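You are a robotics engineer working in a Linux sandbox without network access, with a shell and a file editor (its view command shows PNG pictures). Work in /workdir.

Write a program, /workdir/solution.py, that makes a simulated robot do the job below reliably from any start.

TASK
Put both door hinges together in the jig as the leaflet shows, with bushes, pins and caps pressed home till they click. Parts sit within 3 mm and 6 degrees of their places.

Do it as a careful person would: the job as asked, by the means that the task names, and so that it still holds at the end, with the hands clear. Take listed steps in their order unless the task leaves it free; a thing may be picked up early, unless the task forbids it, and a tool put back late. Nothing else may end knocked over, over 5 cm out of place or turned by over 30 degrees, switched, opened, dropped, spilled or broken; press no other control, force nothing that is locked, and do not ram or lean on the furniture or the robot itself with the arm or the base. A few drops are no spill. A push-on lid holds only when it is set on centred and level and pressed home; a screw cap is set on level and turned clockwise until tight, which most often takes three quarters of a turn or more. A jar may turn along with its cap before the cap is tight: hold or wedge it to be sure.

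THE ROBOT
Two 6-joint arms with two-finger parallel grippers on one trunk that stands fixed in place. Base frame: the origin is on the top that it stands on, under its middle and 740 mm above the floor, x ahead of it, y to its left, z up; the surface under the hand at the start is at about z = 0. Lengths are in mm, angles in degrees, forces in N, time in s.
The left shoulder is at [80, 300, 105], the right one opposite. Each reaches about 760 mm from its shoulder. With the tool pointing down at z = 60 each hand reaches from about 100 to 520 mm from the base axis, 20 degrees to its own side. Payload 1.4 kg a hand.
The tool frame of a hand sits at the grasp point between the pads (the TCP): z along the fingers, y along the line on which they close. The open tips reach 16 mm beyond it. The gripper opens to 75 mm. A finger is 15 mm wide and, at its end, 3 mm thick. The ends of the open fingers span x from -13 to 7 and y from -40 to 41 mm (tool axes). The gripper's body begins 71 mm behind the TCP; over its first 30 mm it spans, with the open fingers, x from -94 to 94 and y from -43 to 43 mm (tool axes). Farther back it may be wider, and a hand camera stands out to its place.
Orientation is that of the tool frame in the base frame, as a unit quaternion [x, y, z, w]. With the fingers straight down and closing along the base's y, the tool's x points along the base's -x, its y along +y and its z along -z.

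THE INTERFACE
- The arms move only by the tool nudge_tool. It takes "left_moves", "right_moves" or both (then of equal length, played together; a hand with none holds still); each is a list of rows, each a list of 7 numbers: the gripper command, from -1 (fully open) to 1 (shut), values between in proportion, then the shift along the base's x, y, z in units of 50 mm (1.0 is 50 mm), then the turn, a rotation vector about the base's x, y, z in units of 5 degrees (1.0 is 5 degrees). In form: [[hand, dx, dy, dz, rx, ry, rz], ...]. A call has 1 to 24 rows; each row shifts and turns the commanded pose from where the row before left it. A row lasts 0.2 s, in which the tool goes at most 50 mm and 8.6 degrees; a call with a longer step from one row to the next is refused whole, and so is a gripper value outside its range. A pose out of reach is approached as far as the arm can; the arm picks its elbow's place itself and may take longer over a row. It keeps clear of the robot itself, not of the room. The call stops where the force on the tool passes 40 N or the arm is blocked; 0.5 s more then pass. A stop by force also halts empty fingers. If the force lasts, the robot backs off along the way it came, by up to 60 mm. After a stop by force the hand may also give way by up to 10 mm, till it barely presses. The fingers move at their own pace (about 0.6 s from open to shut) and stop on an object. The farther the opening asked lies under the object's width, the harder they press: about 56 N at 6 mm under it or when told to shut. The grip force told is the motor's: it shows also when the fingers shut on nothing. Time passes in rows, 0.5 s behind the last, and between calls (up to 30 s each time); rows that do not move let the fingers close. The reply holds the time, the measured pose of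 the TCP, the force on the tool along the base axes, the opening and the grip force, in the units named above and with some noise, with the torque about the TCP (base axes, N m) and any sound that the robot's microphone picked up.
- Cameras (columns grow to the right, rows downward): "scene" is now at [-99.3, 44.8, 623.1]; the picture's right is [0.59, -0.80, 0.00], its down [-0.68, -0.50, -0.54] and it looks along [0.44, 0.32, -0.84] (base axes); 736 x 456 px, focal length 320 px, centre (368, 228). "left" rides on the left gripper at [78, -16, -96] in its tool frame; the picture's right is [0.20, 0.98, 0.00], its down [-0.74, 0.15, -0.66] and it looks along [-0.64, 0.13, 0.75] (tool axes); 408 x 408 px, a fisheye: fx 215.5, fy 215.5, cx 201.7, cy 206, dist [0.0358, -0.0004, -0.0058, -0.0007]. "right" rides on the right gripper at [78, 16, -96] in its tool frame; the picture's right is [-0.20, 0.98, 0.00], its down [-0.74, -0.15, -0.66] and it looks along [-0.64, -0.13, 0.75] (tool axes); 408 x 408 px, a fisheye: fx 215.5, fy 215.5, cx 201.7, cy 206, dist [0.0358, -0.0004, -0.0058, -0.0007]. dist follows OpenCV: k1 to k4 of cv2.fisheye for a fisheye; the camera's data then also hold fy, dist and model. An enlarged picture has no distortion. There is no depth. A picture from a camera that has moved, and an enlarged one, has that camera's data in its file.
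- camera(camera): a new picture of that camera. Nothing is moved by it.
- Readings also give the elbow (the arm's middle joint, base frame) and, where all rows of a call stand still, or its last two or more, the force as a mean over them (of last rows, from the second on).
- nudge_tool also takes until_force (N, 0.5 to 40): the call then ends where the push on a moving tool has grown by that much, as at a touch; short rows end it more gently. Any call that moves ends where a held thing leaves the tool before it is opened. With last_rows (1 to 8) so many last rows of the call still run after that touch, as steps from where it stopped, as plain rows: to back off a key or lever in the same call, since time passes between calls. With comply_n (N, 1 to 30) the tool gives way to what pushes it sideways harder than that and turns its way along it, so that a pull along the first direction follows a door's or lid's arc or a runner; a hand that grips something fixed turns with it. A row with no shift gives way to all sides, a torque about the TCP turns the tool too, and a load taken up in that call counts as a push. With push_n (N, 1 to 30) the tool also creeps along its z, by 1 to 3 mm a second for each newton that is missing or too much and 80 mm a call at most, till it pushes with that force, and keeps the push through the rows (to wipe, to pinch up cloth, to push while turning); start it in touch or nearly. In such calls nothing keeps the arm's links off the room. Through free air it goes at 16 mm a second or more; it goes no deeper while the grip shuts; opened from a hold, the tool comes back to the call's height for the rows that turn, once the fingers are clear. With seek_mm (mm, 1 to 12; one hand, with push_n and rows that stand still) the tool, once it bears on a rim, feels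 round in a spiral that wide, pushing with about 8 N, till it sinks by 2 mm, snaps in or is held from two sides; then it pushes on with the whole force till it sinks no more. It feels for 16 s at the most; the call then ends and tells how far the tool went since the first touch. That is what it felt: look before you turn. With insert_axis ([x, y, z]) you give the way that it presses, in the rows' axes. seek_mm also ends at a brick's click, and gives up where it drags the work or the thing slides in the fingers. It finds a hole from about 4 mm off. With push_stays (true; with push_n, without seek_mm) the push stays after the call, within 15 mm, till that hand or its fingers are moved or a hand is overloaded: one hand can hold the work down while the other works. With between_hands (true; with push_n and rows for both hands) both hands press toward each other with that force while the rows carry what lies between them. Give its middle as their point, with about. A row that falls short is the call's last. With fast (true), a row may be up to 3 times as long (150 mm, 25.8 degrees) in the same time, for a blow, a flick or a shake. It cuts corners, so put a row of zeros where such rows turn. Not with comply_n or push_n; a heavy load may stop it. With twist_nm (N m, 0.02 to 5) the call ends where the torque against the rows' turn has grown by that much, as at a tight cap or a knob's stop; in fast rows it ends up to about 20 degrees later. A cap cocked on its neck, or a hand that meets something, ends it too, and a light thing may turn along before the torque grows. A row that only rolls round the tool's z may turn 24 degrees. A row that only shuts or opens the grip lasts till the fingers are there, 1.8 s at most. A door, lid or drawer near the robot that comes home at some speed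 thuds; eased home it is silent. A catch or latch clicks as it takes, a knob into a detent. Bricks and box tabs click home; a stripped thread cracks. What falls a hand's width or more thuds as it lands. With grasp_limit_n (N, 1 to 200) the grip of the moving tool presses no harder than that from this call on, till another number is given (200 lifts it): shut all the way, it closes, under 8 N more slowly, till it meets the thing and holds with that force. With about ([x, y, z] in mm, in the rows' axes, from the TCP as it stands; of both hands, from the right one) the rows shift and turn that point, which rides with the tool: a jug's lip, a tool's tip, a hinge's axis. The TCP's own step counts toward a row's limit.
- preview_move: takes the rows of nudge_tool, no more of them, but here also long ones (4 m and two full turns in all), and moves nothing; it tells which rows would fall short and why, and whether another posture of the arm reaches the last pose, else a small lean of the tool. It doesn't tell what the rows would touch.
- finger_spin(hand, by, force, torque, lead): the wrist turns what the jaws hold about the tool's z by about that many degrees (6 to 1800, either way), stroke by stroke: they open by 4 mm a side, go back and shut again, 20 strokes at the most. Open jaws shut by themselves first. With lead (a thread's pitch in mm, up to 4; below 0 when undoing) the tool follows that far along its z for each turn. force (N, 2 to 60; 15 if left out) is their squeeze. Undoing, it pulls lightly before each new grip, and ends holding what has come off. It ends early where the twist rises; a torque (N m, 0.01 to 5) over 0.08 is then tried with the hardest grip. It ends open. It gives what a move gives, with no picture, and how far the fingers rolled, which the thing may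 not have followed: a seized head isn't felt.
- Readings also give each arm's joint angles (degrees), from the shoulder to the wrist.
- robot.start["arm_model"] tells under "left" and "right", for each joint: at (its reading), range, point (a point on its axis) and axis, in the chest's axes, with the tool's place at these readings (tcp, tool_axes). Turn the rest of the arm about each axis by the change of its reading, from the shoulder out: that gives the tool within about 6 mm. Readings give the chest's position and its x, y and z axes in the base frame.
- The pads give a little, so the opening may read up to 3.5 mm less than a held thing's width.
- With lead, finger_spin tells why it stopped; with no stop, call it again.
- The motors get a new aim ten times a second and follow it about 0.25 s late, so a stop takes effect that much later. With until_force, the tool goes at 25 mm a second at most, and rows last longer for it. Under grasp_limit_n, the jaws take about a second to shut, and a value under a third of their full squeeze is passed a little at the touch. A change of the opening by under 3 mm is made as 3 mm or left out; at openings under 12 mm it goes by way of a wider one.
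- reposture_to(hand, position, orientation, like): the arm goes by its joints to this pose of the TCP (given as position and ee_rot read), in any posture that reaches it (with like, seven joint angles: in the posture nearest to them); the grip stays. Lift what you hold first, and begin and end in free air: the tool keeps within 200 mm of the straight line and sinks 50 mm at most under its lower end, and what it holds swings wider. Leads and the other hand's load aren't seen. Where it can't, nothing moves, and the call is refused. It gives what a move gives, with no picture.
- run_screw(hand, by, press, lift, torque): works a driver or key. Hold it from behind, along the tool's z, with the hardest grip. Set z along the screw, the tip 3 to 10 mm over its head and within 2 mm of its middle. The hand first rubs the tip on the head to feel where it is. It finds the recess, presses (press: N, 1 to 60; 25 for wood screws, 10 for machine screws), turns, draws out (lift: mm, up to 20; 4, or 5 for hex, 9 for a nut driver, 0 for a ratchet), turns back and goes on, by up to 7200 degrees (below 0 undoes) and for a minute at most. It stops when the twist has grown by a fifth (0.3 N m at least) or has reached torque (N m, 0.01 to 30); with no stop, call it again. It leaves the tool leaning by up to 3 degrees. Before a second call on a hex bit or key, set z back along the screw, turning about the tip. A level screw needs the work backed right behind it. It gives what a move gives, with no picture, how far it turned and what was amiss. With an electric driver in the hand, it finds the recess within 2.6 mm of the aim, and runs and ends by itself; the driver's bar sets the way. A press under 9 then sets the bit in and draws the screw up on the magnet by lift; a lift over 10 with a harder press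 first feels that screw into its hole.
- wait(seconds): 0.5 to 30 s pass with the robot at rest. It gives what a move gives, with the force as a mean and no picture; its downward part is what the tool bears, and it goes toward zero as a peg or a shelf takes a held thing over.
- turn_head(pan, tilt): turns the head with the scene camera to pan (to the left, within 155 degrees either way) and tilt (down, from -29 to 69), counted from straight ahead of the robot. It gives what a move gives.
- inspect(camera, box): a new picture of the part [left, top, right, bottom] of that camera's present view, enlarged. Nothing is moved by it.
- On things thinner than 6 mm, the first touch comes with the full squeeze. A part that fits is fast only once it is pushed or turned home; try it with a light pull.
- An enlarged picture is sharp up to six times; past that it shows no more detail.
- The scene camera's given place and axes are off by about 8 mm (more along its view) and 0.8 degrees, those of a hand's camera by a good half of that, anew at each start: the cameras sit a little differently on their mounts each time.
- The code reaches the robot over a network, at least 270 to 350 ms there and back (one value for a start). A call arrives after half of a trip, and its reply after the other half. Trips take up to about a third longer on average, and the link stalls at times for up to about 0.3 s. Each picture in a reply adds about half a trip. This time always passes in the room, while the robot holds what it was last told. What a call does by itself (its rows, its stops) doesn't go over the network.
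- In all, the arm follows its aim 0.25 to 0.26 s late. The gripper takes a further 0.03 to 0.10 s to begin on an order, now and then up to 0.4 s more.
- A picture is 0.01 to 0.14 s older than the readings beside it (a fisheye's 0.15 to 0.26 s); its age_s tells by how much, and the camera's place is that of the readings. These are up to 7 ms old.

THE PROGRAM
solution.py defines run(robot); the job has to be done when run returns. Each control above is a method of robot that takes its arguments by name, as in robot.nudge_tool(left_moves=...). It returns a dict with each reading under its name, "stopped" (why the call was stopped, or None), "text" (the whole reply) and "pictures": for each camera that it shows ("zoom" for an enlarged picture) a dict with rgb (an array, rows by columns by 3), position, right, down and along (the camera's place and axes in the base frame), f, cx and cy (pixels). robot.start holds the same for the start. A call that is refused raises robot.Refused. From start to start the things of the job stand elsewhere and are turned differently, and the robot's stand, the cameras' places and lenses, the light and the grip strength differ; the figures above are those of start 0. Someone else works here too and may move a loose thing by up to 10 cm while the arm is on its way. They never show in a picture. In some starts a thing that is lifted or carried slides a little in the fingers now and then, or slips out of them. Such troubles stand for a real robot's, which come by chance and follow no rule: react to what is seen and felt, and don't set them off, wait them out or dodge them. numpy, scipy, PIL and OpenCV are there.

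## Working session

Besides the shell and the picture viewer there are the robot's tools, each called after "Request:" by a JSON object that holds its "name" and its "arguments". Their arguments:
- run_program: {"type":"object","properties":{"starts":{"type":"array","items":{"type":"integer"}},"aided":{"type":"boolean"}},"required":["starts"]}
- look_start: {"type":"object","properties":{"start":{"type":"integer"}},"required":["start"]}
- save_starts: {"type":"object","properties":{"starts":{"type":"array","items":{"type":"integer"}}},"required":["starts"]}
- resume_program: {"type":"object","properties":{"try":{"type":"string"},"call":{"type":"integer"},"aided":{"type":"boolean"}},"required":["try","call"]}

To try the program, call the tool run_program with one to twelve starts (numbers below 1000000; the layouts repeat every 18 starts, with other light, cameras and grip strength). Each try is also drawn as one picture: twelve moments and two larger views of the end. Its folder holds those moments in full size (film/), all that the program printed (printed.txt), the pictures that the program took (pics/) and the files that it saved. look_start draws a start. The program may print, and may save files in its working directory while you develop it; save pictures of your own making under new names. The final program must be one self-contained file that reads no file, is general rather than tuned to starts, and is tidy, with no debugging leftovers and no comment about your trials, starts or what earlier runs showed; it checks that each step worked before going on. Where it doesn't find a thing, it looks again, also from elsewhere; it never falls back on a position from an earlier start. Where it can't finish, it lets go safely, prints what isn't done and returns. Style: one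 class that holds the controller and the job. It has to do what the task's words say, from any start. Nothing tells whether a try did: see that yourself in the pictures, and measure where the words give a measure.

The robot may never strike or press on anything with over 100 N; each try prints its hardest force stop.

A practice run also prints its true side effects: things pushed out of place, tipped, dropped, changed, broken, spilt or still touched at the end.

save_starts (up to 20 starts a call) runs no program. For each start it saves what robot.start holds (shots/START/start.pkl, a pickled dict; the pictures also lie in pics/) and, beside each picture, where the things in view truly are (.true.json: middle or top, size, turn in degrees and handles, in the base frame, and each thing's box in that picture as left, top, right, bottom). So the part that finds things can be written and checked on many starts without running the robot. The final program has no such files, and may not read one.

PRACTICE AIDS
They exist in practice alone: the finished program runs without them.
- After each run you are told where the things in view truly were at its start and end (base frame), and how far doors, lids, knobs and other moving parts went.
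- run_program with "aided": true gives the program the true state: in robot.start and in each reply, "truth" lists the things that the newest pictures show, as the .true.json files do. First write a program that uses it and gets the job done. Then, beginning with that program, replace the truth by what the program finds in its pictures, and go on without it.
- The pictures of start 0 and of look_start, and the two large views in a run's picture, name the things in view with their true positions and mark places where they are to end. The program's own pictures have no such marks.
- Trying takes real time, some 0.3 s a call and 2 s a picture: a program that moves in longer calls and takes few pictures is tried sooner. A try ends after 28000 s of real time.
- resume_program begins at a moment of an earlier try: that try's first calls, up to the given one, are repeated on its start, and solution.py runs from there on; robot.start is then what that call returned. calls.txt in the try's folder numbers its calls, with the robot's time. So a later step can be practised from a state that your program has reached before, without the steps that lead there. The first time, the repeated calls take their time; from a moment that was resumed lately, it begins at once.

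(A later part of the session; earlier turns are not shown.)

Request:
{"name": "run_program", "arguments": {"starts": [36,37,39,42,45,47]}}

```text
start 36: the program ran to its end; ended at 854 s after 280 calls; force stops 0; side effects: none; picture: runs/038_start36/film.png
truly, at the start (base frame, mm): body leaf middle [82.0, 121.0, 22.0], turned 122.0 degrees; forked door leaf middle [346.0, 115.0, 33.0], turned 62.0 degrees; stop roller middle [347.0, 545.0, 28.0], turned -89.0 degrees; body leaf middle [136.0, -45.0, 22.0], turned 84.0 degrees; forked door leaf middle [344.0, -7.0, 33.0], turned 61.0 degrees; stop roller middle [267.0, 543.0, 28.0], turned -89.0 degrees; hinge bush middle [346.0, 595.0, 36.0], turned -89.0 degrees; hinge pin middle [345.0, 645.0, 32.0], turned -89.0 degrees; roller cap middle [349.0, 495.0, 29.0], turned -89.0 degrees; hinge bush middle [266.0, 593.0, 36.0], turned -89.0 degrees; hinge pin middle [265.0, 643.0, 32.0], turned -89.0 degrees; roller cap middle [269.0, 493.0, 29.0], turned -89.0 degrees; hinge parts board middle [307.0, 569.0, 15.0], turned 91.0 degrees
truly, at the end (base frame, mm): forked door leaf middle [346.0, 115.0, 33.0], turned 62.0 degrees; stop roller middle [347.0, 545.0, 28.0], turned -89.0 degrees; body leaf middle [251.0, 349.0, 36.0], turned 37.0 degrees; forked door leaf middle [344.0, -7.0, 33.0], turned 61.0 degrees; stop roller middle [267.0, 543.0, 28.0], turned -89.0 degrees; hinge bush middle [346.0, 595.0, 36.0], turned -89.0 degrees; hinge pin middle [345.0, 645.0, 32.0], turned -89.0 degrees; roller cap middle [349.0, 495.0, 29.0], turned -89.0 degrees; hinge bush middle [266.0, 593.0, 36.0], turned -89.0 degrees; hinge pin middle [265.0, 643.0, 32.0], turned -89.0 degrees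; roller cap middle [269.0, 493.0, 29.0], turned -89.0 degrees; hinge parts board middle [307.0, 569.0, 15.0], turned 91.0 degrees
1988, in bark
    def bark(*a): raise KeyboardInterrupt('watchdog')
                  ^^^^^^^^^^^^^^^^^^^^^^^^^^^^^^^^^^^
KeyboardInterrupt: watchdog

!! Traceback (most recent call last):
real 1400 s, cpu 566 s, 281 calls

start 37: the program ran to its end; ended at 921 s after 356 calls; force stops 0; side effects: none; picture: runs/038_start37/film.png
truly, at the start (base frame, mm): body leaf middle [286.0, 191.0, 22.0], turned -93.0 degrees; forked door leaf middle [26.0, 162.0, 33.0], turned -68.0 degrees; stop roller middle [210.0, -361.0, 28.0], turned 120.0 degrees; body leaf middle [289.0, 295.0, 22.0], turned -125.0 degrees; forked door leaf middle [152.0, 156.0, 33.0], turned -55.0 degrees; stop roller middle [279.0, -320.0, 28.0], turned 120.0 degrees; hinge bush middle [235.0, -404.0, 36.0], turned 120.0 degrees; hinge pin middle [260.0, -447.0, 32.0], turned 120.0 degrees; roller cap middle [185.0, -317.0, 29.0], turned 120.0 degrees; hinge bush middle [304.0, -364.0, 36.0], turned 120.0 degrees; hinge pin middle [329.0, -407.0, 32.0], turned 120.0 degrees; roller cap middle [254.0, -277.0, 29.0], turned 120.0 degrees; hinge parts board middle [257.0, -362.0, 15.0], turned -60.0 degrees; leaflet middle [510.0, -56.0, 133.0], turned -95.0 degrees; work gloves middle [549.0, -512.0, 13.0], turned -98.0 degrees
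truly, at the end (base frame, mm): body leaf middle [210.0, -111.0, 40.0], turned -89.0 degrees; forked door leaf middle [172.0, 10.0, 45.0], turned -90.0 degrees; stop roller middle [211.0, -362.0, 28.0], turned 121.0 degrees; body leaf middle [210.0, 10.0, 40.0], turned -90.0 degrees; forked door leaf middle [179.0, -78.0, 47.0], turned -54.0 degrees; stop roller middle [280.0, -320.0, 28.0], turned 120.0 degrees; hinge bush middle [190.0, -111.0, 36.0], turned -171.0 degrees; hinge pin middle [260.0, -447.0, 32.0], turned 120.0 degrees; roller cap middle [185.0, -318.0, 29.0], turned 120.0 degrees; hinge pin middle [330.0, -407.0, 32.0], turned 120.0 degrees; roller cap middle [254.0, -277.0, 29.0], turned 120.0 degrees; hinge parts board middle [257.0, -362.0, 15.0], turned -60.0 degrees; scrap tray middle [220.0, 980.0, 15.0], turned -93.0 degrees; leaflet middle [510.0, -57.0, 133.0], turned -95.0 degrees
1988, in bark
    def bark(*a): raise KeyboardInterrupt('watchdog')
                  ^^^^^^^^^^^^^^^^^^^^^^^^^^^^^^^^^^^
KeyboardInterrupt: watchdog

!! Traceback (most recent call last):
real 1400 s, cpu 526 s, 357 calls

start 39: the program ran to its end; ended at 826 s after 209 calls; force stops 0; side effects: none; picture: runs/038_start39/film.png
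truly, at the start (base frame, mm): body leaf middle [130.0, 27.0, 22.0], turned -47.0 degrees; forked door leaf middle [-114.0, -151.0, 33.0], turned -73.0 degrees; stop roller middle [289.0, -498.0, 28.0], turned 145.0 degrees; body leaf middle [44.0, 134.0, 22.0], turned -87.0 degrees; forked door leaf middle [-181.0, -50.0, 33.0], turned -23.0 degrees; stop roller middle [335.0, -432.0, 28.0], turned 145.0 degrees; hinge bush middle [330.0, -527.0, 36.0], turned 145.0 degrees; hinge pin middle [372.0, -555.0, 32.0], turned 145.0 degrees; roller cap middle [248.0, -470.0, 29.0], turned 145.0 degrees; hinge bush middle [376.0, -461.0, 36.0], turned 145.0 degrees; hinge pin middle [417.0, -489.0, 32.0], turned 145.0 degrees; roller cap middle [294.0, -404.0, 29.0], turned 145.0 degrees; hinge parts board middle [333.0, -479.0, 15.0], turned -35.0 degrees; leaflet middle [341.0, 90.0, 133.0], turned -37.0 degrees
truly, at the end (base frame, mm): body leaf middle [44.0, 134.0, 22.0], turned -87.0 degrees; forked door leaf middle [-181.0, -50.0, 33.0], turned -23.0 degrees; stop roller middle [335.0, -432.0, 28.0], turned 145.0 degrees; hinge bush middle [376.0, -461.0, 36.0], turned 145.0 degrees; hinge pin middle [417.0, -489.0, 32.0], turned 145.0 degrees; roller cap middle [294.0, -404.0, 29.0], turned 145.0 degrees; leaflet middle [341.0, 90.0, 133.0], turned -37.0 degrees; hinge parts board middle [333.0, -479.0, 15.0], turned -35.0 degrees; scrap tray middle [-537.0, 566.0, 15.0], turned -48.0 degrees
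1988, in bark
    def bark(*a): raise KeyboardInterrupt('watchdog')
                  ^^^^^^^^^^^^^^^^^^^^^^^^^^^^^^^^^^^
KeyboardInterrupt: watchdog

!! Traceback (most recent call last):
real 1400 s, cpu 608 s, 210 calls

start 42: the program ran to its end; ended at 1261 s after 725 calls; force stops 0; side effects: none; picture: runs/038_start42/film.png
truly, at the start (base frame, mm): body leaf middle [185.0, 45.0, 22.0], turned -61.0 degrees; forked door leaf middle [78.0, -74.0, 33.0], turned -53.0 degrees; stop roller middle [335.0, -469.0, 28.0], turned 108.0 degrees; body leaf middle [35.0, 133.0, 22.0], turned -17.0 degrees; forked door leaf middle [-84.0, -122.0, 33.0], turned -75.0 degrees; stop roller middle [411.0, -445.0, 28.0], turned 108.0 degrees; hinge bush middle [350.0, -517.0, 36.0], turned 108.0 degrees; hinge pin middle [365.0, -564.0, 32.0], turned 108.0 degrees; roller cap middle [320.0, -421.0, 29.0], turned 108.0 degrees; hinge bush middle [426.0, -492.0, 36.0], turned 108.0 degrees; hinge pin middle [441.0, -540.0, 32.0], turned 108.0 degrees; roller cap middle [396.0, -397.0, 29.0], turned 108.0 degrees; hinge parts board middle [380.0, -481.0, 15.0], turned -72.0 degrees; leaflet middle [523.0, -7.0, 133.0], turned -39.0 degrees
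truly, at the end (base frame, mm): body leaf middle [212.0, -128.0, 40.0], turned -45.0 degrees; forked door leaf middle [185.0, -154.0, 45.0], turned -45.0 degrees; stop roller middle [178.0, -161.0, 62.0], turned 165.0 degrees; body leaf middle [297.0, -212.0, 40.0], turned -45.0 degrees; forked door leaf middle [270.0, -239.0, 45.0], turned -45.0 degrees; stop roller middle [263.0, -246.0, 62.0], turned -177.0 degrees; hinge pin middle [198.0, -141.0, 40.0], turned -178.0 degrees; roller cap middle [178.0, -161.0, 76.0], turned -157.0 degrees; hinge pin middle [283.0, -226.0, 40.0], turned 155.0 degrees; roller cap middle [263.0, -246.0, 75.0], turned 125.0 degrees; hinge parts board middle [380.0, -481.0, 15.0], turned -72.0 degrees
!! undone {}
real 1382 s, cpu 346 s, 726 calls

start 45: the program ran to its end; ended at 1256 s after 762 calls; force stops 0; side effects: none; picture: runs/038_start45/film.png
truly, at the start (base frame, mm): body leaf middle [81.0, 80.0, 22.0], turned 92.0 degrees; forked door leaf middle [366.0, 108.0, 33.0], turned 95.0 degrees; stop roller middle [301.0, 545.0, 28.0], turned -105.0 degrees; body leaf middle [199.0, 45.0, 22.0], turned 60.0 degrees; forked door leaf middle [344.0, 17.0, 33.0], turned 100.0 degrees; stop roller middle [224.0, 566.0, 28.0], turned -105.0 degrees; hinge bush middle [314.0, 594.0, 36.0], turned -105.0 degrees; hinge pin middle [327.0, 642.0, 32.0], turned -105.0 degrees; roller cap middle [289.0, 497.0, 29.0], turned -105.0 degrees; hinge bush middle [237.0, 614.0, 36.0], turned -105.0 degrees; hinge pin middle [250.0, 662.0, 32.0], turned -105.0 degrees; roller cap middle [211.0, 517.0, 29.0], turned -105.0 degrees; hinge parts board middle [269.0, 580.0, 15.0], turned 75.0 degrees
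truly, at the end (base frame, mm): forked door leaf middle [228.0, 360.0, 45.0], turned 90.0 degrees; stop roller middle [301.0, 545.0, 28.0], turned -105.0 degrees; forked door leaf middle [228.0, 240.0, 45.0], turned 90.0 degrees; stop roller middle [224.0, 566.0, 28.0], turned -105.0 degrees; hinge bush middle [210.0, 360.0, 36.0], turned 167.0 degrees; hinge pin middle [210.0, 240.0, 40.0], turned 146.0 degrees; roller cap middle [289.0, 497.0, 29.0], turned -105.0 degrees; roller cap middle [211.0, 517.0, 29.0], turned -105.0 degrees; hinge parts board middle [269.0, 580.0, 15.0], turned 75.0 degrees
1988, in bark
    def bark(*a): raise KeyboardInterrupt('watchdog')
                  ^^^^^^^^^^^^^^^^^^^^^^^^^^^^^^^^^^^
KeyboardInterrupt: watchdog

!! Traceback (most recent call last):
real 1400 s, cpu 316 s, 762 calls

start 47: the program ran to its end; ended at 799 s after 502 calls; force stops 0; side effects: dh bush0 on the floor; picture: runs/038_start47/film.png
truly, at the start (base frame, mm): body leaf middle [174.0, 105.0, 22.0], turned 66.0 degrees; forked door leaf middle [332.0, 110.0, 33.0], turned 92.0 degrees; stop roller middle [399.0, 577.0, 28.0], turned -84.0 degrees; body leaf middle [104.0, -35.0, 22.0], turned 56.0 degrees; forked door leaf middle [336.0, -27.0, 33.0], turned 109.0 degrees; stop roller middle [320.0, 569.0, 28.0], turned -84.0 degrees; hinge bush middle [394.0, 627.0, 36.0], turned -84.0 degrees; hinge pin middle [389.0, 677.0, 32.0], turned -84.0 degrees; roller cap middle [405.0, 527.0, 29.0], turned -84.0 degrees; hinge bush middle [315.0, 619.0, 36.0], turned -84.0 degrees; hinge pin middle [310.0, 668.0, 32.0], turned -84.0 degrees; roller cap middle [325.0, 519.0, 29.0], turned -84.0 degrees; hinge parts board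 middle [357.0, 598.0, 15.0], turned 96.0 degrees; work gloves middle [-149.0, 762.0, 13.0], turned 82.0 degrees; leaflet middle [-155.0, 385.0, 133.0], turned 91.0 degrees
truly, at the end (base frame, mm): body leaf middle [213.0, 114.0, 22.0], turned -129.0 degrees; forked door leaf middle [332.0, 110.0, 33.0], turned 92.0 degrees; stop roller middle [399.0, 577.0, 28.0], turned -84.0 degrees; forked door leaf middle [336.0, -27.0, 33.0], turned 109.0 degrees; stop roller middle [320.0, 569.0, 28.0], turned -84.0 degrees; hinge bush middle [677.0, 616.0, -731.0], turned -104.0 degrees; hinge pin middle [389.0, 677.0, 32.0], turned -84.0 degrees; hinge bush middle [315.0, 619.0, 36.0], turned -84.0 degrees; hinge pin middle [310.0, 668.0, 32.0], turned -84.0 degrees; work gloves middle [-149.0, 762.0, 13.0], turned 82.0 degrees; leaflet middle [-155.0, 385.0, 133.0], turned 91.0 degrees; hinge parts board middle [357.0, 598.0, 15.0], turned 96.0 degrees
!! undone {'body 1': "patience ('body 1', RuntimeError('the left hand met something'))", 'bush 0': "it can't be found"}
real 964 s, cpu 228 s, 503 calls
```

```bash
cd /workdir && ls && ls src dev && wc -l src/* && ls runs | tail -20
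```

```text
base.py
dev
kin.py
mkx.sh
mont.py
pics
runs
shots
solution.py
src
src_old
start0
util.py
view
dev:
a_aim.py
a_fric.py
a_fric2.py
a_hand.py
a_k.py
a_kin.py
a_load.py
a_self.py
c_find.py
cal.pkl
calls.py
chain.py
ed.py
feas.py
fing.pkl
jig.pkl
layouts.pkl
layouts.py
lib.py
m_body.py
m_fing.py
m_fork.py
m_jig.py
m_jig2.py
m_leaf.py
m_small.py
meas.py
mount.py
prev.py
prevfit.py
prevfit2.py
prevfit3.py
rec.py
replay.py
seeks.py
show.py
simplan.py
sum.py
t.py
t1.py
t10.py
t11.py
t2.py
t3.py
t4.py
t5.py
t6.py
t7.py
t8.py
t9.py
t_find.py
t_found.py
t_pts.py
why.py
x1.py
x2.py
x3.py
x4.py
x5.py
x6.py
x7.py
x8.py
x_cal.py
xbase.py
xcore.py
xjob.py

src:
00_head.py
10_maths.py
15_arm.py
20_shapes.py
25_models.py
30_vision.py
40_core.py
41_look.py
42_move.py
43_plan.py
44_job.py
50_run.py
    13 src/00_head.py
    67 src/10_maths.py
   145 src/15_arm.py
    90 src/20_shapes.py
   198 src/25_models.py
   240 src/30_vision.py
   128 src/40_core.py
   260 src/41_look.py
   137 src/42_move.py
   196 src/43_plan.py
   432 src/44_job.py
     3 src/50_run.py
  1909 total
032_start35
033_start44
033_start48
034_start44
034_start48
035_start44
035_start48
036_start44
037_start36
037_start37
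037_start38
037_start40
037_start41
037_start43
038_start36
038_start37
038_start39
038_start42
038_start45
038_start47
```

```bash
cd /workdir && for s in 36 37 39 47; do echo == $s; grep -E "DROPPED|!!|DONE|FAILED|pick|seek" runs/038_start$s/log.txt | cut -c1-200 | head -40; done
```

```text
== 36
#9 pick body 0 left 11.190820176377315 6.1 [  0.   0. 180.]
#22 pick body 0 left 13.410611132102252 6.1 [  0.   0. 180.]
#35 DROPPED body 0 [141.66 187.02 111.26]
#36 !! body 0 the body 0 slipped out
#39 seek body 0
#40 pick body 0 left 13.934742904364054 6.1 [  0.   0. 180.]
#62 DONE body 0 88.7
#62 pick body 1 left 24.81684269780092 16.0 [ -7.85  -7.85 -89.75]
#82 pick body 1 left 10.543159866070795 6.1 [0. 0. 0.]
#96 DROPPED body 1 [280.86 357.11 111.62]
#97 !! body 1 the body 1 slipped out
#100 seek body 1
#105 pick body 1 left 10.627354562064346 6.1 [0. 0. 0.]
#120 !! body 1 the body 1 slipped out
#123 seek body 1
#128 pick body 1 left 58.917828031996955 6.1 [ 90.    -0.   155.88]
#135 !! body 1 the left hand met something
#136 pick body 1 right 50.12148904828594 6.1 [ 0. 30.  0.]
#142 pick body 1 right 66.58008920033265 6.1 [ 0. 30.  0.]
#147 !! body 1 the body 1 isn't where it was
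#150 seek body 1
#151 !! body 1 the body 1 can't be taken where it seems to lie
#154 seek body 1
#155 !! body 1 the body 1 can't be taken where it seems to lie
#158 seek body 1
#165 seek body 1
#172 seek body 1
#179 seek body 1
#189 seek body 1
#197 seek body 1
#205 seek body 1
#218 seek body 1
#231 seek body 1
#240 seek body 1
#247 seek body 1
#254 seek body 1
#261 seek body 1
#269 seek body 1
#277 seek body 1
!! Traceback (most recent call last):
== 37
#9 pick body 0 left 9.68846451836362 16.0 [ 15.69 -15.69  89.  ]
#26 pick body 0 left 9.73046105937241 16.0 [ 15.69 -15.69  89.  ]
#39 DROPPED body 0 [305.02 201.27 108.79]
#40 !! body 0 the body 0 slipped out
#43 seek body 0
#50 seek body 0
#55 pick body 0 left 10.576681326804193 6.1 [0. 0. 0.]
#84 DONE body 0 159.2
#84 pick body 1 left 9.824991206535795 16.0 [ 15.69 -15.69  89.  ]
#97 DROPPED body 1 [307.52  76.11 123.28]
#98 !! body 1 the body 1 slipped out
#101 seek body 1
#102 pick body 1 left 9.770731928813174 16.0 [ 15.69 -15.69  89.  ]
#134 DONE body 1 241.3
#134 pick bush 0 right 5.753694337790998 22 [ 0.65 -4.97 14.99]
#153 pick bush 0 right 5.739722303333718 22 [ 0.65 -4.97 14.99]
#188 DONE bush 0 325.6
#188 pick bush 1 right 5.663082682277456 22 [ 0. -5.  0.]
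#201 DROPPED bush 1 [ 273.84 -255.94   86.89]
#202 !! bush 1 the bush 1 slipped out
#205 seek bush 1
#210 pick bush 1 right 33.647282605923834 22 [  0. -60.   0.]
#250 DONE bush 1 417.5
#250 pick fork 0 right 16.046181093140753 30.0 [ -3.93  -3.93 -89.94]
#266 DROPPED fork 0 [ 49.24 129.04 111.14]
#267 !! fork 0 the fork 0 slipped out
#270 seek fork 0
#271 pick fork 0 right 8.137863386734516 30.0 [-3.93  3.93 89.94]
#296 DONE fork 0 510.5
#296 pick fork 1 right 7.331526676780469 30.0 [ 7.85 -7.85 89.75]
#312 DROPPED fork 1 [149.61 -84.91 107.79]
#313 !! fork 1 the fork 1 slipped out
#316 seek fork 1
#323 seek fork 1
#330 seek fork 1
#337 seek fork 1
#345 seek fork 1
#353 seek fork 1
!! Traceback (most recent call last):
    if self.seek(view, name, node.misses[0], {}):
== 39
#12 pick body 0 right 9.119207918020827 6.1 [  0.   0. 180.]
#25 pick body 0 right 8.983639869328435 6.1 [  0.   0. 180.]
#42 DROPPED body 0 [ 138.56 -129.31   89.2 ]
#43 !! body 0 the body 0 slipped out
#46 seek body 0
#53 seek body 0
#64 seek body 0
#75 seek body 0
#87 seek body 0
#95 seek body 0
#102 seek body 0
#110 seek body 0
#118 seek body 0
#127 seek body 0
#134 seek body 0
#141 seek body 0
#148 seek body 0
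#156 seek body 0
#164 seek body 0
#191 seek body 0
#205 seek body 0
!! Traceback (most recent call last):
    if self.seek(view, name, node.misses[0], {}):
  File "solution.py", line 1064, in seek
== 47
#12 pick body 0 left 14.959877747689188 6.1 [  0.   0. 180.]
#25 pick body 0 left 16.676670003748107 6.1 [  0.   0. 180.]
#40 DROPPED body 0 [196.62 226.43  88.8 ]
#41 !! body 0 the body 0 slipped out
#44 seek body 0
#51 seek body 0
#56 pick body 0 left 12.038282628941523 6.1 [  0.   0. 180.]
#80 DONE body 0 172.2
#80 pick body 1 left 17.430134318890403 6.1 [0. 5. 0.]
#95 DROPPED body 1 [240.45 176.42 109.58]
#96 !! body 1 the body 1 slipped out
#99 seek body 1
#106 seek body 1
#112 pick body 1 left 32.18501853076073 6.1 [ 0. 30.  0.]
#212 !! body 1 the body 1 doesn't go in
#229 !! body 1 the left hand met something
#236 !! body 1 the left hand met something
#264 !! body 1 the left hand met something
#272 !! body 1 the left hand met something
#289 !! body 1 the left hand met something
#289 FAILED body 1 patience ('body 1', RuntimeError('the left hand met something'))
#297 pick bush 0 left 9.056523894339808 22 [ -5.89 -14.22 -44.74]
#306 !! bush 0 the left hand met something
#307 pick bush 0 left 8.667465882168145 22 [ -5.89 -14.22 -44.74]
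#323 DROPPED bush 0 [441.96 473.88  97.95]
#324 !! bush 0 the bush 0 slipped out
#327 seek bush 0
#331 seek bush 0
#338 seek bush 0
#345 seek bush 0
#353 seek bush 0
#358 seek bush 0
#362 seek bush 0
#370 seek bush 0
#378 seek bush 0
#382 seek bush 0
#389 seek bush 0
#396 seek bush 0
#403 seek bush 0
#411 seek bush 0
```

```bash
cd /workdir && cat src/00_head.py src/10_maths.py src/20_shapes.py src/25_models.py
```

```text
"""Assemble two door hinges in their jig."""
import re
from contextlib import suppress
from functools import lru_cache
from itertools import product
from types import SimpleNamespace

import cv2
import numpy as np
from scipy.sparse.csgraph import dijkstra
from scipy.spatial import ConvexHull
from scipy.spatial.distance import cdist
from scipy.spatial.transform import Rotation
# ------------------------------------------------------------------ geometry
X, Y, Z = np.eye(3)


def rot(v):
    """Rotation matrix of a rotation vector in degrees."""
    return cv2.Rodrigues(np.radians(np.asarray(v, float)))[0]


def rotvec(R):
    return np.degrees(Rotation.from_matrix(R[:3, :3]).as_rotvec())


def frame(p=(0, 0, 0), R=None):
    T = np.eye(4)
    T[:3, 3] = p
    if R is not None:
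        T[:3, :3] = R
    return T


def flat(x, y, z=0.0, yaw=0.0):
    return frame((x, y, z), rot(Z * yaw))


def inv(T):
    return frame(-T[:3, :3].T @ T[:3, 3], T[:3, :3].T)


def apply(T, P):
    return np.asarray(P, float) @ T[:3, :3].T + T[:3, 3]


def shifted(T, d):
    return frame(T[:3, 3] + d, T[:3, :3])


def yaw_of(T):
    return np.degrees(np.arctan2(T[1, 0] - T[0, 1], T[0, 0] + T[1, 1]))


def tilt_of(T):
    return np.degrees(np.arccos(np.clip(T[2, 2], -1, 1)))


def twist(T):
    """A small displacement as six numbers: shift in mm, turn in degrees."""
    return np.r_[T[:3, 3], rotvec(T)]


def screw(d):
    return frame(d[:3], rot(d[3:]))


def carry(T):
    """The matrix that takes a small displacement from the axes of T into those that T is given in."""
    R = T[:3, :3]
    return np.block([[R, np.radians(np.cross(T[:3, 3], R.T).T)], [0 * R, R]])


def norm(v, axis=-1):
    return np.linalg.norm(v, axis=axis)


def unit(v):
    v = np.asarray(v, float)
    return v / (norm(v)[..., None] + 1e-12)
# -------------------------------------------------------------------- shapes
def solid(points, look, radius=0.0, spacing=2.5):
    """A convex piece: its bounding planes and points along its edges."""
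    points = np.asarray(points, float)
    hull = ConvexHull(points)
    normals = hull.equations[:, :3]
    rows = []
    for i, (corners, others) in enumerate(zip(hull.simplices, hull.neighbors)):
        for k, j in enumerate(others):
            if j < i or normals[i] @ normals[j] > 0.99999:
                continue
            a, b = points[np.delete(corners, k)]
            length = norm(b - a)
            count = max(1, int(length / spacing))
            rows += [np.r_[a + (b - a) * (n + 0.5) / count, (b - a) / length, normals[i], normals[j], radius]
                     for n in range(count)]
    planes = np.unique(hull.equations.round(6), axis=0)
    return SimpleNamespace(planes=planes, edges=np.array(rows), look=look, points=points)


def slab(outline, z0, z1, look, radius=0.0, spacing=2.5):
    return solid([(x, y, z) for x, y in outline for z in (z0, z1)], look, radius, spacing)


def block(xs, ys, zs, look, radius=0.0, spacing=2.5):
    return slab([(x, y) for x in xs for y in ys], *zs, look, radius, spacing)


def turned(profile, look, radius=0.0, at=(0, 0), spacing=1.5):
    """A convex body of revolution about z, from its (r, z) profile."""
    a = np.arange(36) * np.pi / 18
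    return solid([(at[0] + 1.002 * r * np.cos(t), at[1] + 1.002 * r * np.sin(t), z) for r, z in profile for t in a],
                 look, radius, spacing)


def rim(centre, r, normal, look):
    """The rim of a hole in a face with the given outward normal."""
    u = unit(np.cross(normal, [0.6, 0.8, 0.0] if normal[2] else Z))
    v = np.cross(normal, u)
    a = np.linspace(0, 2 * np.pi, int(4 * r), endpoint=False)
    rows = [np.r_[np.add(centre, r * (np.cos(t) * u + np.sin(t) * v)), np.cos(t) * v - np.sin(t) * u, normal, normal, -1]
            for t in a]
    return SimpleNamespace(planes=None, edges=np.array(rows), look=look, points=np.array([centre], float))


def shape(pieces):
    """Join pieces that touch; edges that lie flush with or inside another piece drop out."""
    solids = [p for p in pieces if p.planes is not None]
    rows = np.vstack([p.edges for p in pieces])
    looks = np.concatenate([[p.look] * len(p.edges) for p in pieces])
    P, T, A, B, radius = rows[:, :3], rows[:, 3:6], rows[:, 6:9], rows[:, 9:12], rows[:, 12]
    owner = np.concatenate([[n] * len(p.edges) for n, p in enumerate(pieces)])
    filled = np.zeros((3, len(P)), bool)
    for n, piece in enumerate(pieces):
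        if piece.planes is not None:
            for k, (a, b) in enumerate(((1, -1), (-1, 1), (1, 1))):
                Q = P + 0.3 * unit(a * A + b * B)
                filled[k] |= (owner != n) & ((Q @ piece.planes[:, :3].T + piece.planes[:, 3]).max(1) < -0.01)
    hole = radius < 0
    sharp = (A * B).sum(1) < 0.85
    count = filled.sum(0)
    keep = hole | (count == 0) | (sharp & (count == 2) & filled[2])
    radius = np.where(hole | (count > 0), 0, radius)
    points = np.vstack([p.points for p in pieces])
    low, high = points.min(0), points.max(0)
    dots = P[keep][np.unique(np.round(P[keep] / 3), axis=0, return_index=True)[1]]
    return SimpleNamespace(solids=solids, P=P[keep], T=T[keep], A=A[keep], B=B[keep], radius=radius[keep],
                           hole=hole[keep], sharp=(sharp | hole)[keep], inner=(count > 0)[keep] & ~hole[keep],
                           look=looks[keep], low=low, high=high, middle=(low + high) / 2, size=norm(high - low), dots=dots)


def group(base, others):
    """One shape of a base and of other shapes that stand at given places on it."""
    members = [(base, np.zeros(3))] + others
    joined = {key: np.concatenate([getattr(model, key) for model, _ in members])
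              for key in ("T", "A", "B", "radius", "hole", "sharp", "inner", "look")}
    solids = [SimpleNamespace(planes=piece.planes - np.outer(piece.planes[:, :3] @ place, (0, 0, 0, 1)), look=piece.look)
              for model, place in members for piece in model.solids]
    return SimpleNamespace(**{**vars(base), **joined, "solids": solids, "P": np.vstack([model.P + place for model, place in members])})


def crossed(solids, P, D, margin):
    """Which of the segments from P to P + D pass through one of the solids, grown by the margin."""
    hit = np.zeros(len(P), bool)
    for piece in solids:
        a = P @ piece.planes[:, :3].T + (piece.planes[:, 3] - margin)
        b = D @ piece.planes[:, :3].T
        t = -a / np.where(np.abs(b) < 1e-9, 1e-9, b)
        hit |= np.where(b < -1e-9, t, 0).max(1).clip(0) < np.where(b < -1e-9, 1, t).min(1).clip(None, 1)
    return hit
# ------------------------------------------------------- the parts' own shapes
STATIONS = (-60.0, 60.0)
PLATE_TOP, PAD_TOP, BOARD_TOP = 12.0, 18.0, 22.0


def jig_shape():
    pieces = [block((-124.1, 124.1), (-88.8, 89.7), (0, PLATE_TOP), "steel", 1.0, 8)]
    for x in STATIONS:
        pieces += [block((x - 37.8, x + 37.8), (30, 76.9), (PLATE_TOP + 1.2, PAD_TOP), "yellow"),
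                   block((x - 37.1, x + 37.1), (68.0, 76.5), (PAD_TOP, 35.5), "yellow", 0.3)]
        for s in (-1, 1):
            pieces += [block((x + s * 9.1, x + s * 37.1), (52.0, 60.3), (PAD_TOP, 35.5), "yellow", 0.3),
                       block((x + s * 15.8, x + s * 22.7), (-54.3, 30), (PLATE_TOP + 1.2, PAD_TOP), "yellow", 0.3)]
    return shape(pieces)


def body_shape():
    return shape([turned([(12.9, 0), (12.9, 30)], "steel", 0.3), block((-8, 8), (9, 45.9), (0, 29.7), "steel", 0.8),
                  block((-29.1, 29.1), (45.9, 52), (0, 44.1), "steel"), rim((0, 0, 30), 8.2, Z, "steel"), rim((0, 0, 0), 7, -Z, "steel")]
                 + [rim((x, y, 31.3), 4.45, n, "steel") for x in (-19.4, 19.4) for y, n in ((45.9, -Y), (52, Y))])


def fork_shape():
    lug = [(s * (7.2 + 7.8 * np.cos(a)), 6.2 + 7.8 * np.sin(a)) for s in (-1, 1) for a in np.linspace(0, np.pi / 2, 5)]
    lug += [(-15, -45.3), (15, -45.3)]
    return shape([slab(lug, 0, 4.9, "dark", 0.5), slab(lug, 39.1, 44, "dark", 0.5),
                  block((-15, 15), (-50, -45.3), (0, 44), "dark", 0.5),
                  turned([(4, 44), (4, 64.4), (3.4, 65)], "steel", at=(0, -28.1), spacing=2.0)]
                 + [block((s * 15, s * 29), (-50, -45.3), (8.3, 44), "dark", 0.5) for s in (-1, 1)]
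                 + [rim((0, 0, z), 6.1, n, "dark") for z, n in ((0, -Z), (4.9, Z), (39.1, -Z), (44, Z))]
                 + [rim((x, y, 26.4), 4.4, n, "dark") for x in (-21, 21) for y, n in ((-50, -Y), (-45.3, Y))])


def leaflet_shape():
    """The sheet alone gives the outline; the prop behind it only takes up room."""
    sheet, prop = ([(x, y, z) for x in (-210, 210) for y, z in side] for side in (((-96, 0), (-95, 0), (38, 265)), ((-90, 0), (96, 0), (38, 255))))
    model = shape([solid(sheet, "paper", 0, 8)])
    model.solids.append(solid(prop, "steel"))
    model.high[1] = 96
    return model


HOUSING = [block((-94, 22), (-60, 60), (-100, -70), "dark")]


@lru_cache(maxsize=None)
def finger_shape(opening):
    sections = [(15.0, (-7.8, 6.2), (-0.3, 2.1)), (-12.9, (-31.7, 7.2), (0.8, 6.75)), (-51.0, (-64.3, 8.5), (2.25, 21.85))]
    pieces = []
    for s in (-1, 1):
        tip, knee, root = ([(x, s * (opening / 2 + y), z) for x in xs for y in ys] for z, xs, ys in sections)
        pieces += [solid(tip + knee, "dark", 0.6, 1.0), solid(knee + root, "dark", 0.6, 6.0)]
    model = shape(pieces)
    model.sharp[:] = False
    model.solids += HOUSING
    return model


SHAPES = {
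    "jig": jig_shape(),
    "board": shape([block((-105, 105), (-75, 75), (0, BOARD_TOP), "steel", 1.0, 6)]),
    "leaflet": leaflet_shape(),
    "body": body_shape(),
    "fork": fork_shape(),
    "bush": shape([turned([(6.65, 0), (6.95, 0.3), (6.95, 26.2)], "brass"), turned([(10.92, 26.2), (10.92, 28.4)], "brass", 0.3),
                   rim((0, 0, 28.4), 6.0, Z, "brass"), rim((0, 0, 0), 5.3, -Z, "brass")]),
    "pin": shape([turned([(4.0, 0), (5.0, 1.5), (5.0, 43.5)], "steel"),
                  turned([(8.85, 43.5), (8.85, 52.5), (7.4, 54)], "steel")]),
    "roller": shape([turned([(11.9, 0), (11.9, 12.1)], "blue", 0.4), rim((0, 0, 12.1), 5.05, Z, "blue")]),
    "cap": shape([turned([(7.9, 0), (8.0, 11.8)], "red", 0.3), rim((0, 0, 0), 4.2, -Z, "red")]),
}


FEET = shape([turned([(58, 0), (58, 14)], "steel", spacing=20)]
             + [block((22, 98), (y - 102, y + 102), (0, 3), "steel", 0, 50) for y in (-300, 300)]
             + [turned([(44, 0), (44, 70)], "dark", at=(60, y), spacing=20) for y in (-300, 300)])


def kind_of(name):
    return name.split()[0]


def corners(low, high):
    return np.array([(x, y, z) for x in (low[0], high[0]) for y in (low[1], high[1]) for z in (low[2], high[2])], float)


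def gap_to(model, P, within):
    """How far points in the model's frame lie outside its box or, within that distance of the box, outside its pieces."""
    gap = norm(np.maximum(np.maximum(model.low - P, P - model.high), 0))
    near = gap < within
    if near.any():
        gaps = [(P[near] @ piece.planes[:, :3].T + piece.planes[:, 3]).max(1) for piece in model.solids]
        gap[near] = np.maximum(np.min(gaps, axis=0), np.where(gap[near] > 0, gap[near], -np.inf))
    return gap


def finger_gap(P, opening, spare=0.0):
    """How far points in the tool frame lie outside the fingers, whose outsides are grown by spare."""
    x, y, back = P[..., 0], np.abs(P[..., 1]) - opening / 2, 16 - P[..., 2]
    outside = np.maximum(np.maximum(0.96 * (y - 2.6 - 0.3 * back), x - 6.3 - 0.035 * back), -0.7 * (x + 7.5 + 1.03 * back))
    return np.maximum(np.maximum(outside - spare, -y), np.maximum(-back, back - 75))


def finger_tips(opening):
    return np.array([(6, x, s * (opening / 2 + y), 16, 0) for x in (-7.5, 6.3) for y in (0, 2.6) for s in (-1, 1)])


# The directions in a part's frame that may point down when it has fallen over.
FALLEN = {
    "body": [(0, 1, 0), (0.95, -0.32, 0), (-0.95, -0.32, 0), (0, -0.23, 0.97)],
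    "fork": [(0, -1, 0), (0.97, 0.26, 0), (-0.97, 0.26, 0), (0, -0.75, 0.66), (0.7, 0.19, 0.69), (-0.7, 0.19, 0.69), (0, 0.48, 0.88)],
    "bush": [(0.99, 0, -0.15), (0, 0, 1)],
    "pin": [(1, 0, -0.09), (0, 0, 1)],
    "roller": [(1, 0, 0)],
    "cap": [(1, 0, 0), (0, 0, 1)],
}


def resting(kind, down):
    """The pose in which the thing touches a level top with that side of it down and its middle over the origin."""
    points, down = np.vstack([piece.points for piece in SHAPES[kind].solids]), unit(np.array(down, float))
    middle = SHAPES[kind].dots.mean(0) * (0, kind not in ROUND, 1)
    R = rot(unit(np.cross(down, -Z) + 1e-6 * Y) * np.degrees(np.arccos(-down[2])))
    return frame(((points - middle) @ down).max() * Z - R @ middle, R)


@lru_cache(maxsize=None)
def rests(kind):
    """The poses in which the thing can lie, the upright one first. A pin stands upright only in a hole of the board."""
    upright = frame((BOARD["pin"][1] - BOARD_TOP) * Z) if kind == "pin" else resting(kind, -Z)
    return [upright] + [resting(kind, down) for down in FALLEN.get(kind, [])]


# Where a part is pinched: the point between the pads, the line they close on (None: any line across a round part),
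# the part's width there, and how much less such a grip is liked.
PINCHES = {
    "body": [((0, 29, 23), 0, 16, 0), ((0, 22, 24), 0, 16, 1), ((0, 35, 26.5), 0, 16, 2), ((0, 29, 7), 0, 16, 8),
             ((0, 49, 38.5), 90, 6.1, 4), ((0, 0, 20), None, 25.8, 25)]
            + [((x, 49, z), 90, 6.1, 10) for x in (-22, 22) for z in (8, 37)],
    "fork": [((0, -24, 39), 0, 30, 0), ((0, -17, 39), 0, 30, 1), ((0, -3, 40), 0, 30, 8), ((0, -10, 4), 0, 30, 12),
             ((0, -39, 5), 0, 30, 12), ((0, -28.1, 55), None, 8, 25)]
            + [((x, -47.6, z), 90, 4.7, 12) for x in (-25, 25) for z in (14, 38)],
    "bush": [((0, 0, 27.3), None, 22, 0), ((0, 0, 4), None, 14, 30)],
    "pin": [((0, 0, 51), None, 18, 0), ((0, 0, 48), None, 18, 3), ((0, 0, 6), None, 10, 30)],
    "roller": [((0, 0, 9), None, 24, 0)],
    "cap": [((0, 0, 8.5), None, 16, 0), ((0, 0, 2), None, 16, 30)],
}
PAD = np.array([-1.5, 0, 9.0])  # that point in the tool frame
SLIDE = np.array([1, 0.03, 1, 0.1, 3, 0.1])  # how a held part moves between the pads, if it does
ROUND = ("bush", "pin", "roller", "cap")
LOOKS = {"jig": "yellow", "bush": "brass", "roller": "blue", "cap": "red"}
BOARD = {"cap": (-75, BOARD_TOP), "roller": (-25, BOARD_TOP), "bush": (25, BOARD_TOP), "pin": (75, 5)}  # x and z of its places
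WEIGHTS = {"body": ((0, 29, 18), 3.3), "fork": ((0, -29, 24), 2.2), "pin": ((0, 0, 32), 0.5), "bush": ((0, 0, 17), 0.2),
           "roller": ((0, 0, 6), 0.1), "cap": ((0, 0, 6), 0)}  # the centre of mass and the weight in N
DEAR = 26.0  # a carry that costs more than this is weighed against one with a regrip on the way
SEAT_ROOM = -6.0  # a part that would reach farther than this into an arm's foot can't be seated
FLOOR = 72.0  # what the arms carry about stays above this height


@lru_cache(maxsize=None)
def grips_of(kind, steep):
    """The ways to hold a part: tool poses in its frame, with the width, a dislike and the family of each.

    Without steep, the fingers come from above the part. Grips of one family differ only by a turn about a round part's axis."""
    rows, model = [], SHAPES[kind]
    for point, line, width, dislike in PINCHES[kind]:
        for pitch, shallow in product(range(-180, 180, 10) if steep else range(-35, 41, 5), (0, 3) if steep and kind in ROUND else (0,)):
            family = len(rows)
            for yaw in range(0, 360, 15 + 15 * (dislike > 20)) if line is None else (line + 90, line - 90):
                R = pointing(yaw, pitch)
                grip = frame(point - R @ (PAD + shallow * Z), R)
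                if finger_gap(apply(inv(grip), model.dots), width + 5, 1.5).min() > 1.5:
                    rows.append((grip, width, dislike + 2 * shallow + min((pitch / 10) ** 2, 20), family if kind in ROUND else len(rows)))
    pose, width, dislike, family = map(np.array, zip(*rows))
    return SimpleNamespace(pose=pose, width=width, dislike=dislike, family=family)


def chosen(grips, which):
    return SimpleNamespace(**{key: column[which] for key, column in vars(grips).items()})


def step_of(host, seat, hover, entry, stops, give, proud=0.0, rest=0.0, tips=0.0):
    return SimpleNamespace(host=host, seat=np.array(seat), hover=hover, entry=entry, stops=stops, give=give, proud=proud, rest=rest, tips=tips)


# The leaflet's steps, in their order. A leaf's seat is given from its station, any other in the frame of the part's host.
# From the hover height over the seat the part comes down to where it enters and is fed in by way of the stops (y, z, how
# far short it may stay), aiming past each by give. One that snaps in may stand proud by so much, and likely rests at that
# height, before it is pressed with the fingertips that far apart.
STEPS = {
    "body": step_of("jig", (0, 15.2, PAD_TOP), 42, 17.5, [(0, 13.5, 1.6), (0, 0, 7.5)], 2.5),
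    "bush": step_of("body", (0, 0, 3.8), 46, 26.2, [(0, 22.5, 1.4), (0, 10, 5)], 2.0, 14, 1.2, 14),
    "fork": step_of("body", (0, 15.2, PLATE_TOP), 50, 6, [(-32, 0, 2.2), (-16, 0, 3), (0, 0, 1.2)], 2.5),
    "pin": step_of("fork", (0, 0, 0.5), 64, 43.5, [(0, 40, 1.4), (0, 33.5, 1.6), (0, 27, 3)], 3.0, 34, 25),
    "roller": step_of("fork", (0, -28.1, 44), 34, 21, [(0, 17, 1.5), (0, 4, 5)], 2.0),
    "cap": step_of("fork", (0, -28.1, 56), 24, 9, [(0, 5, 1.8)], 2.5, 9, 3),
}
PARTS = [f"{kind} {station}" for kind in STEPS for station in (0, 1)]
```

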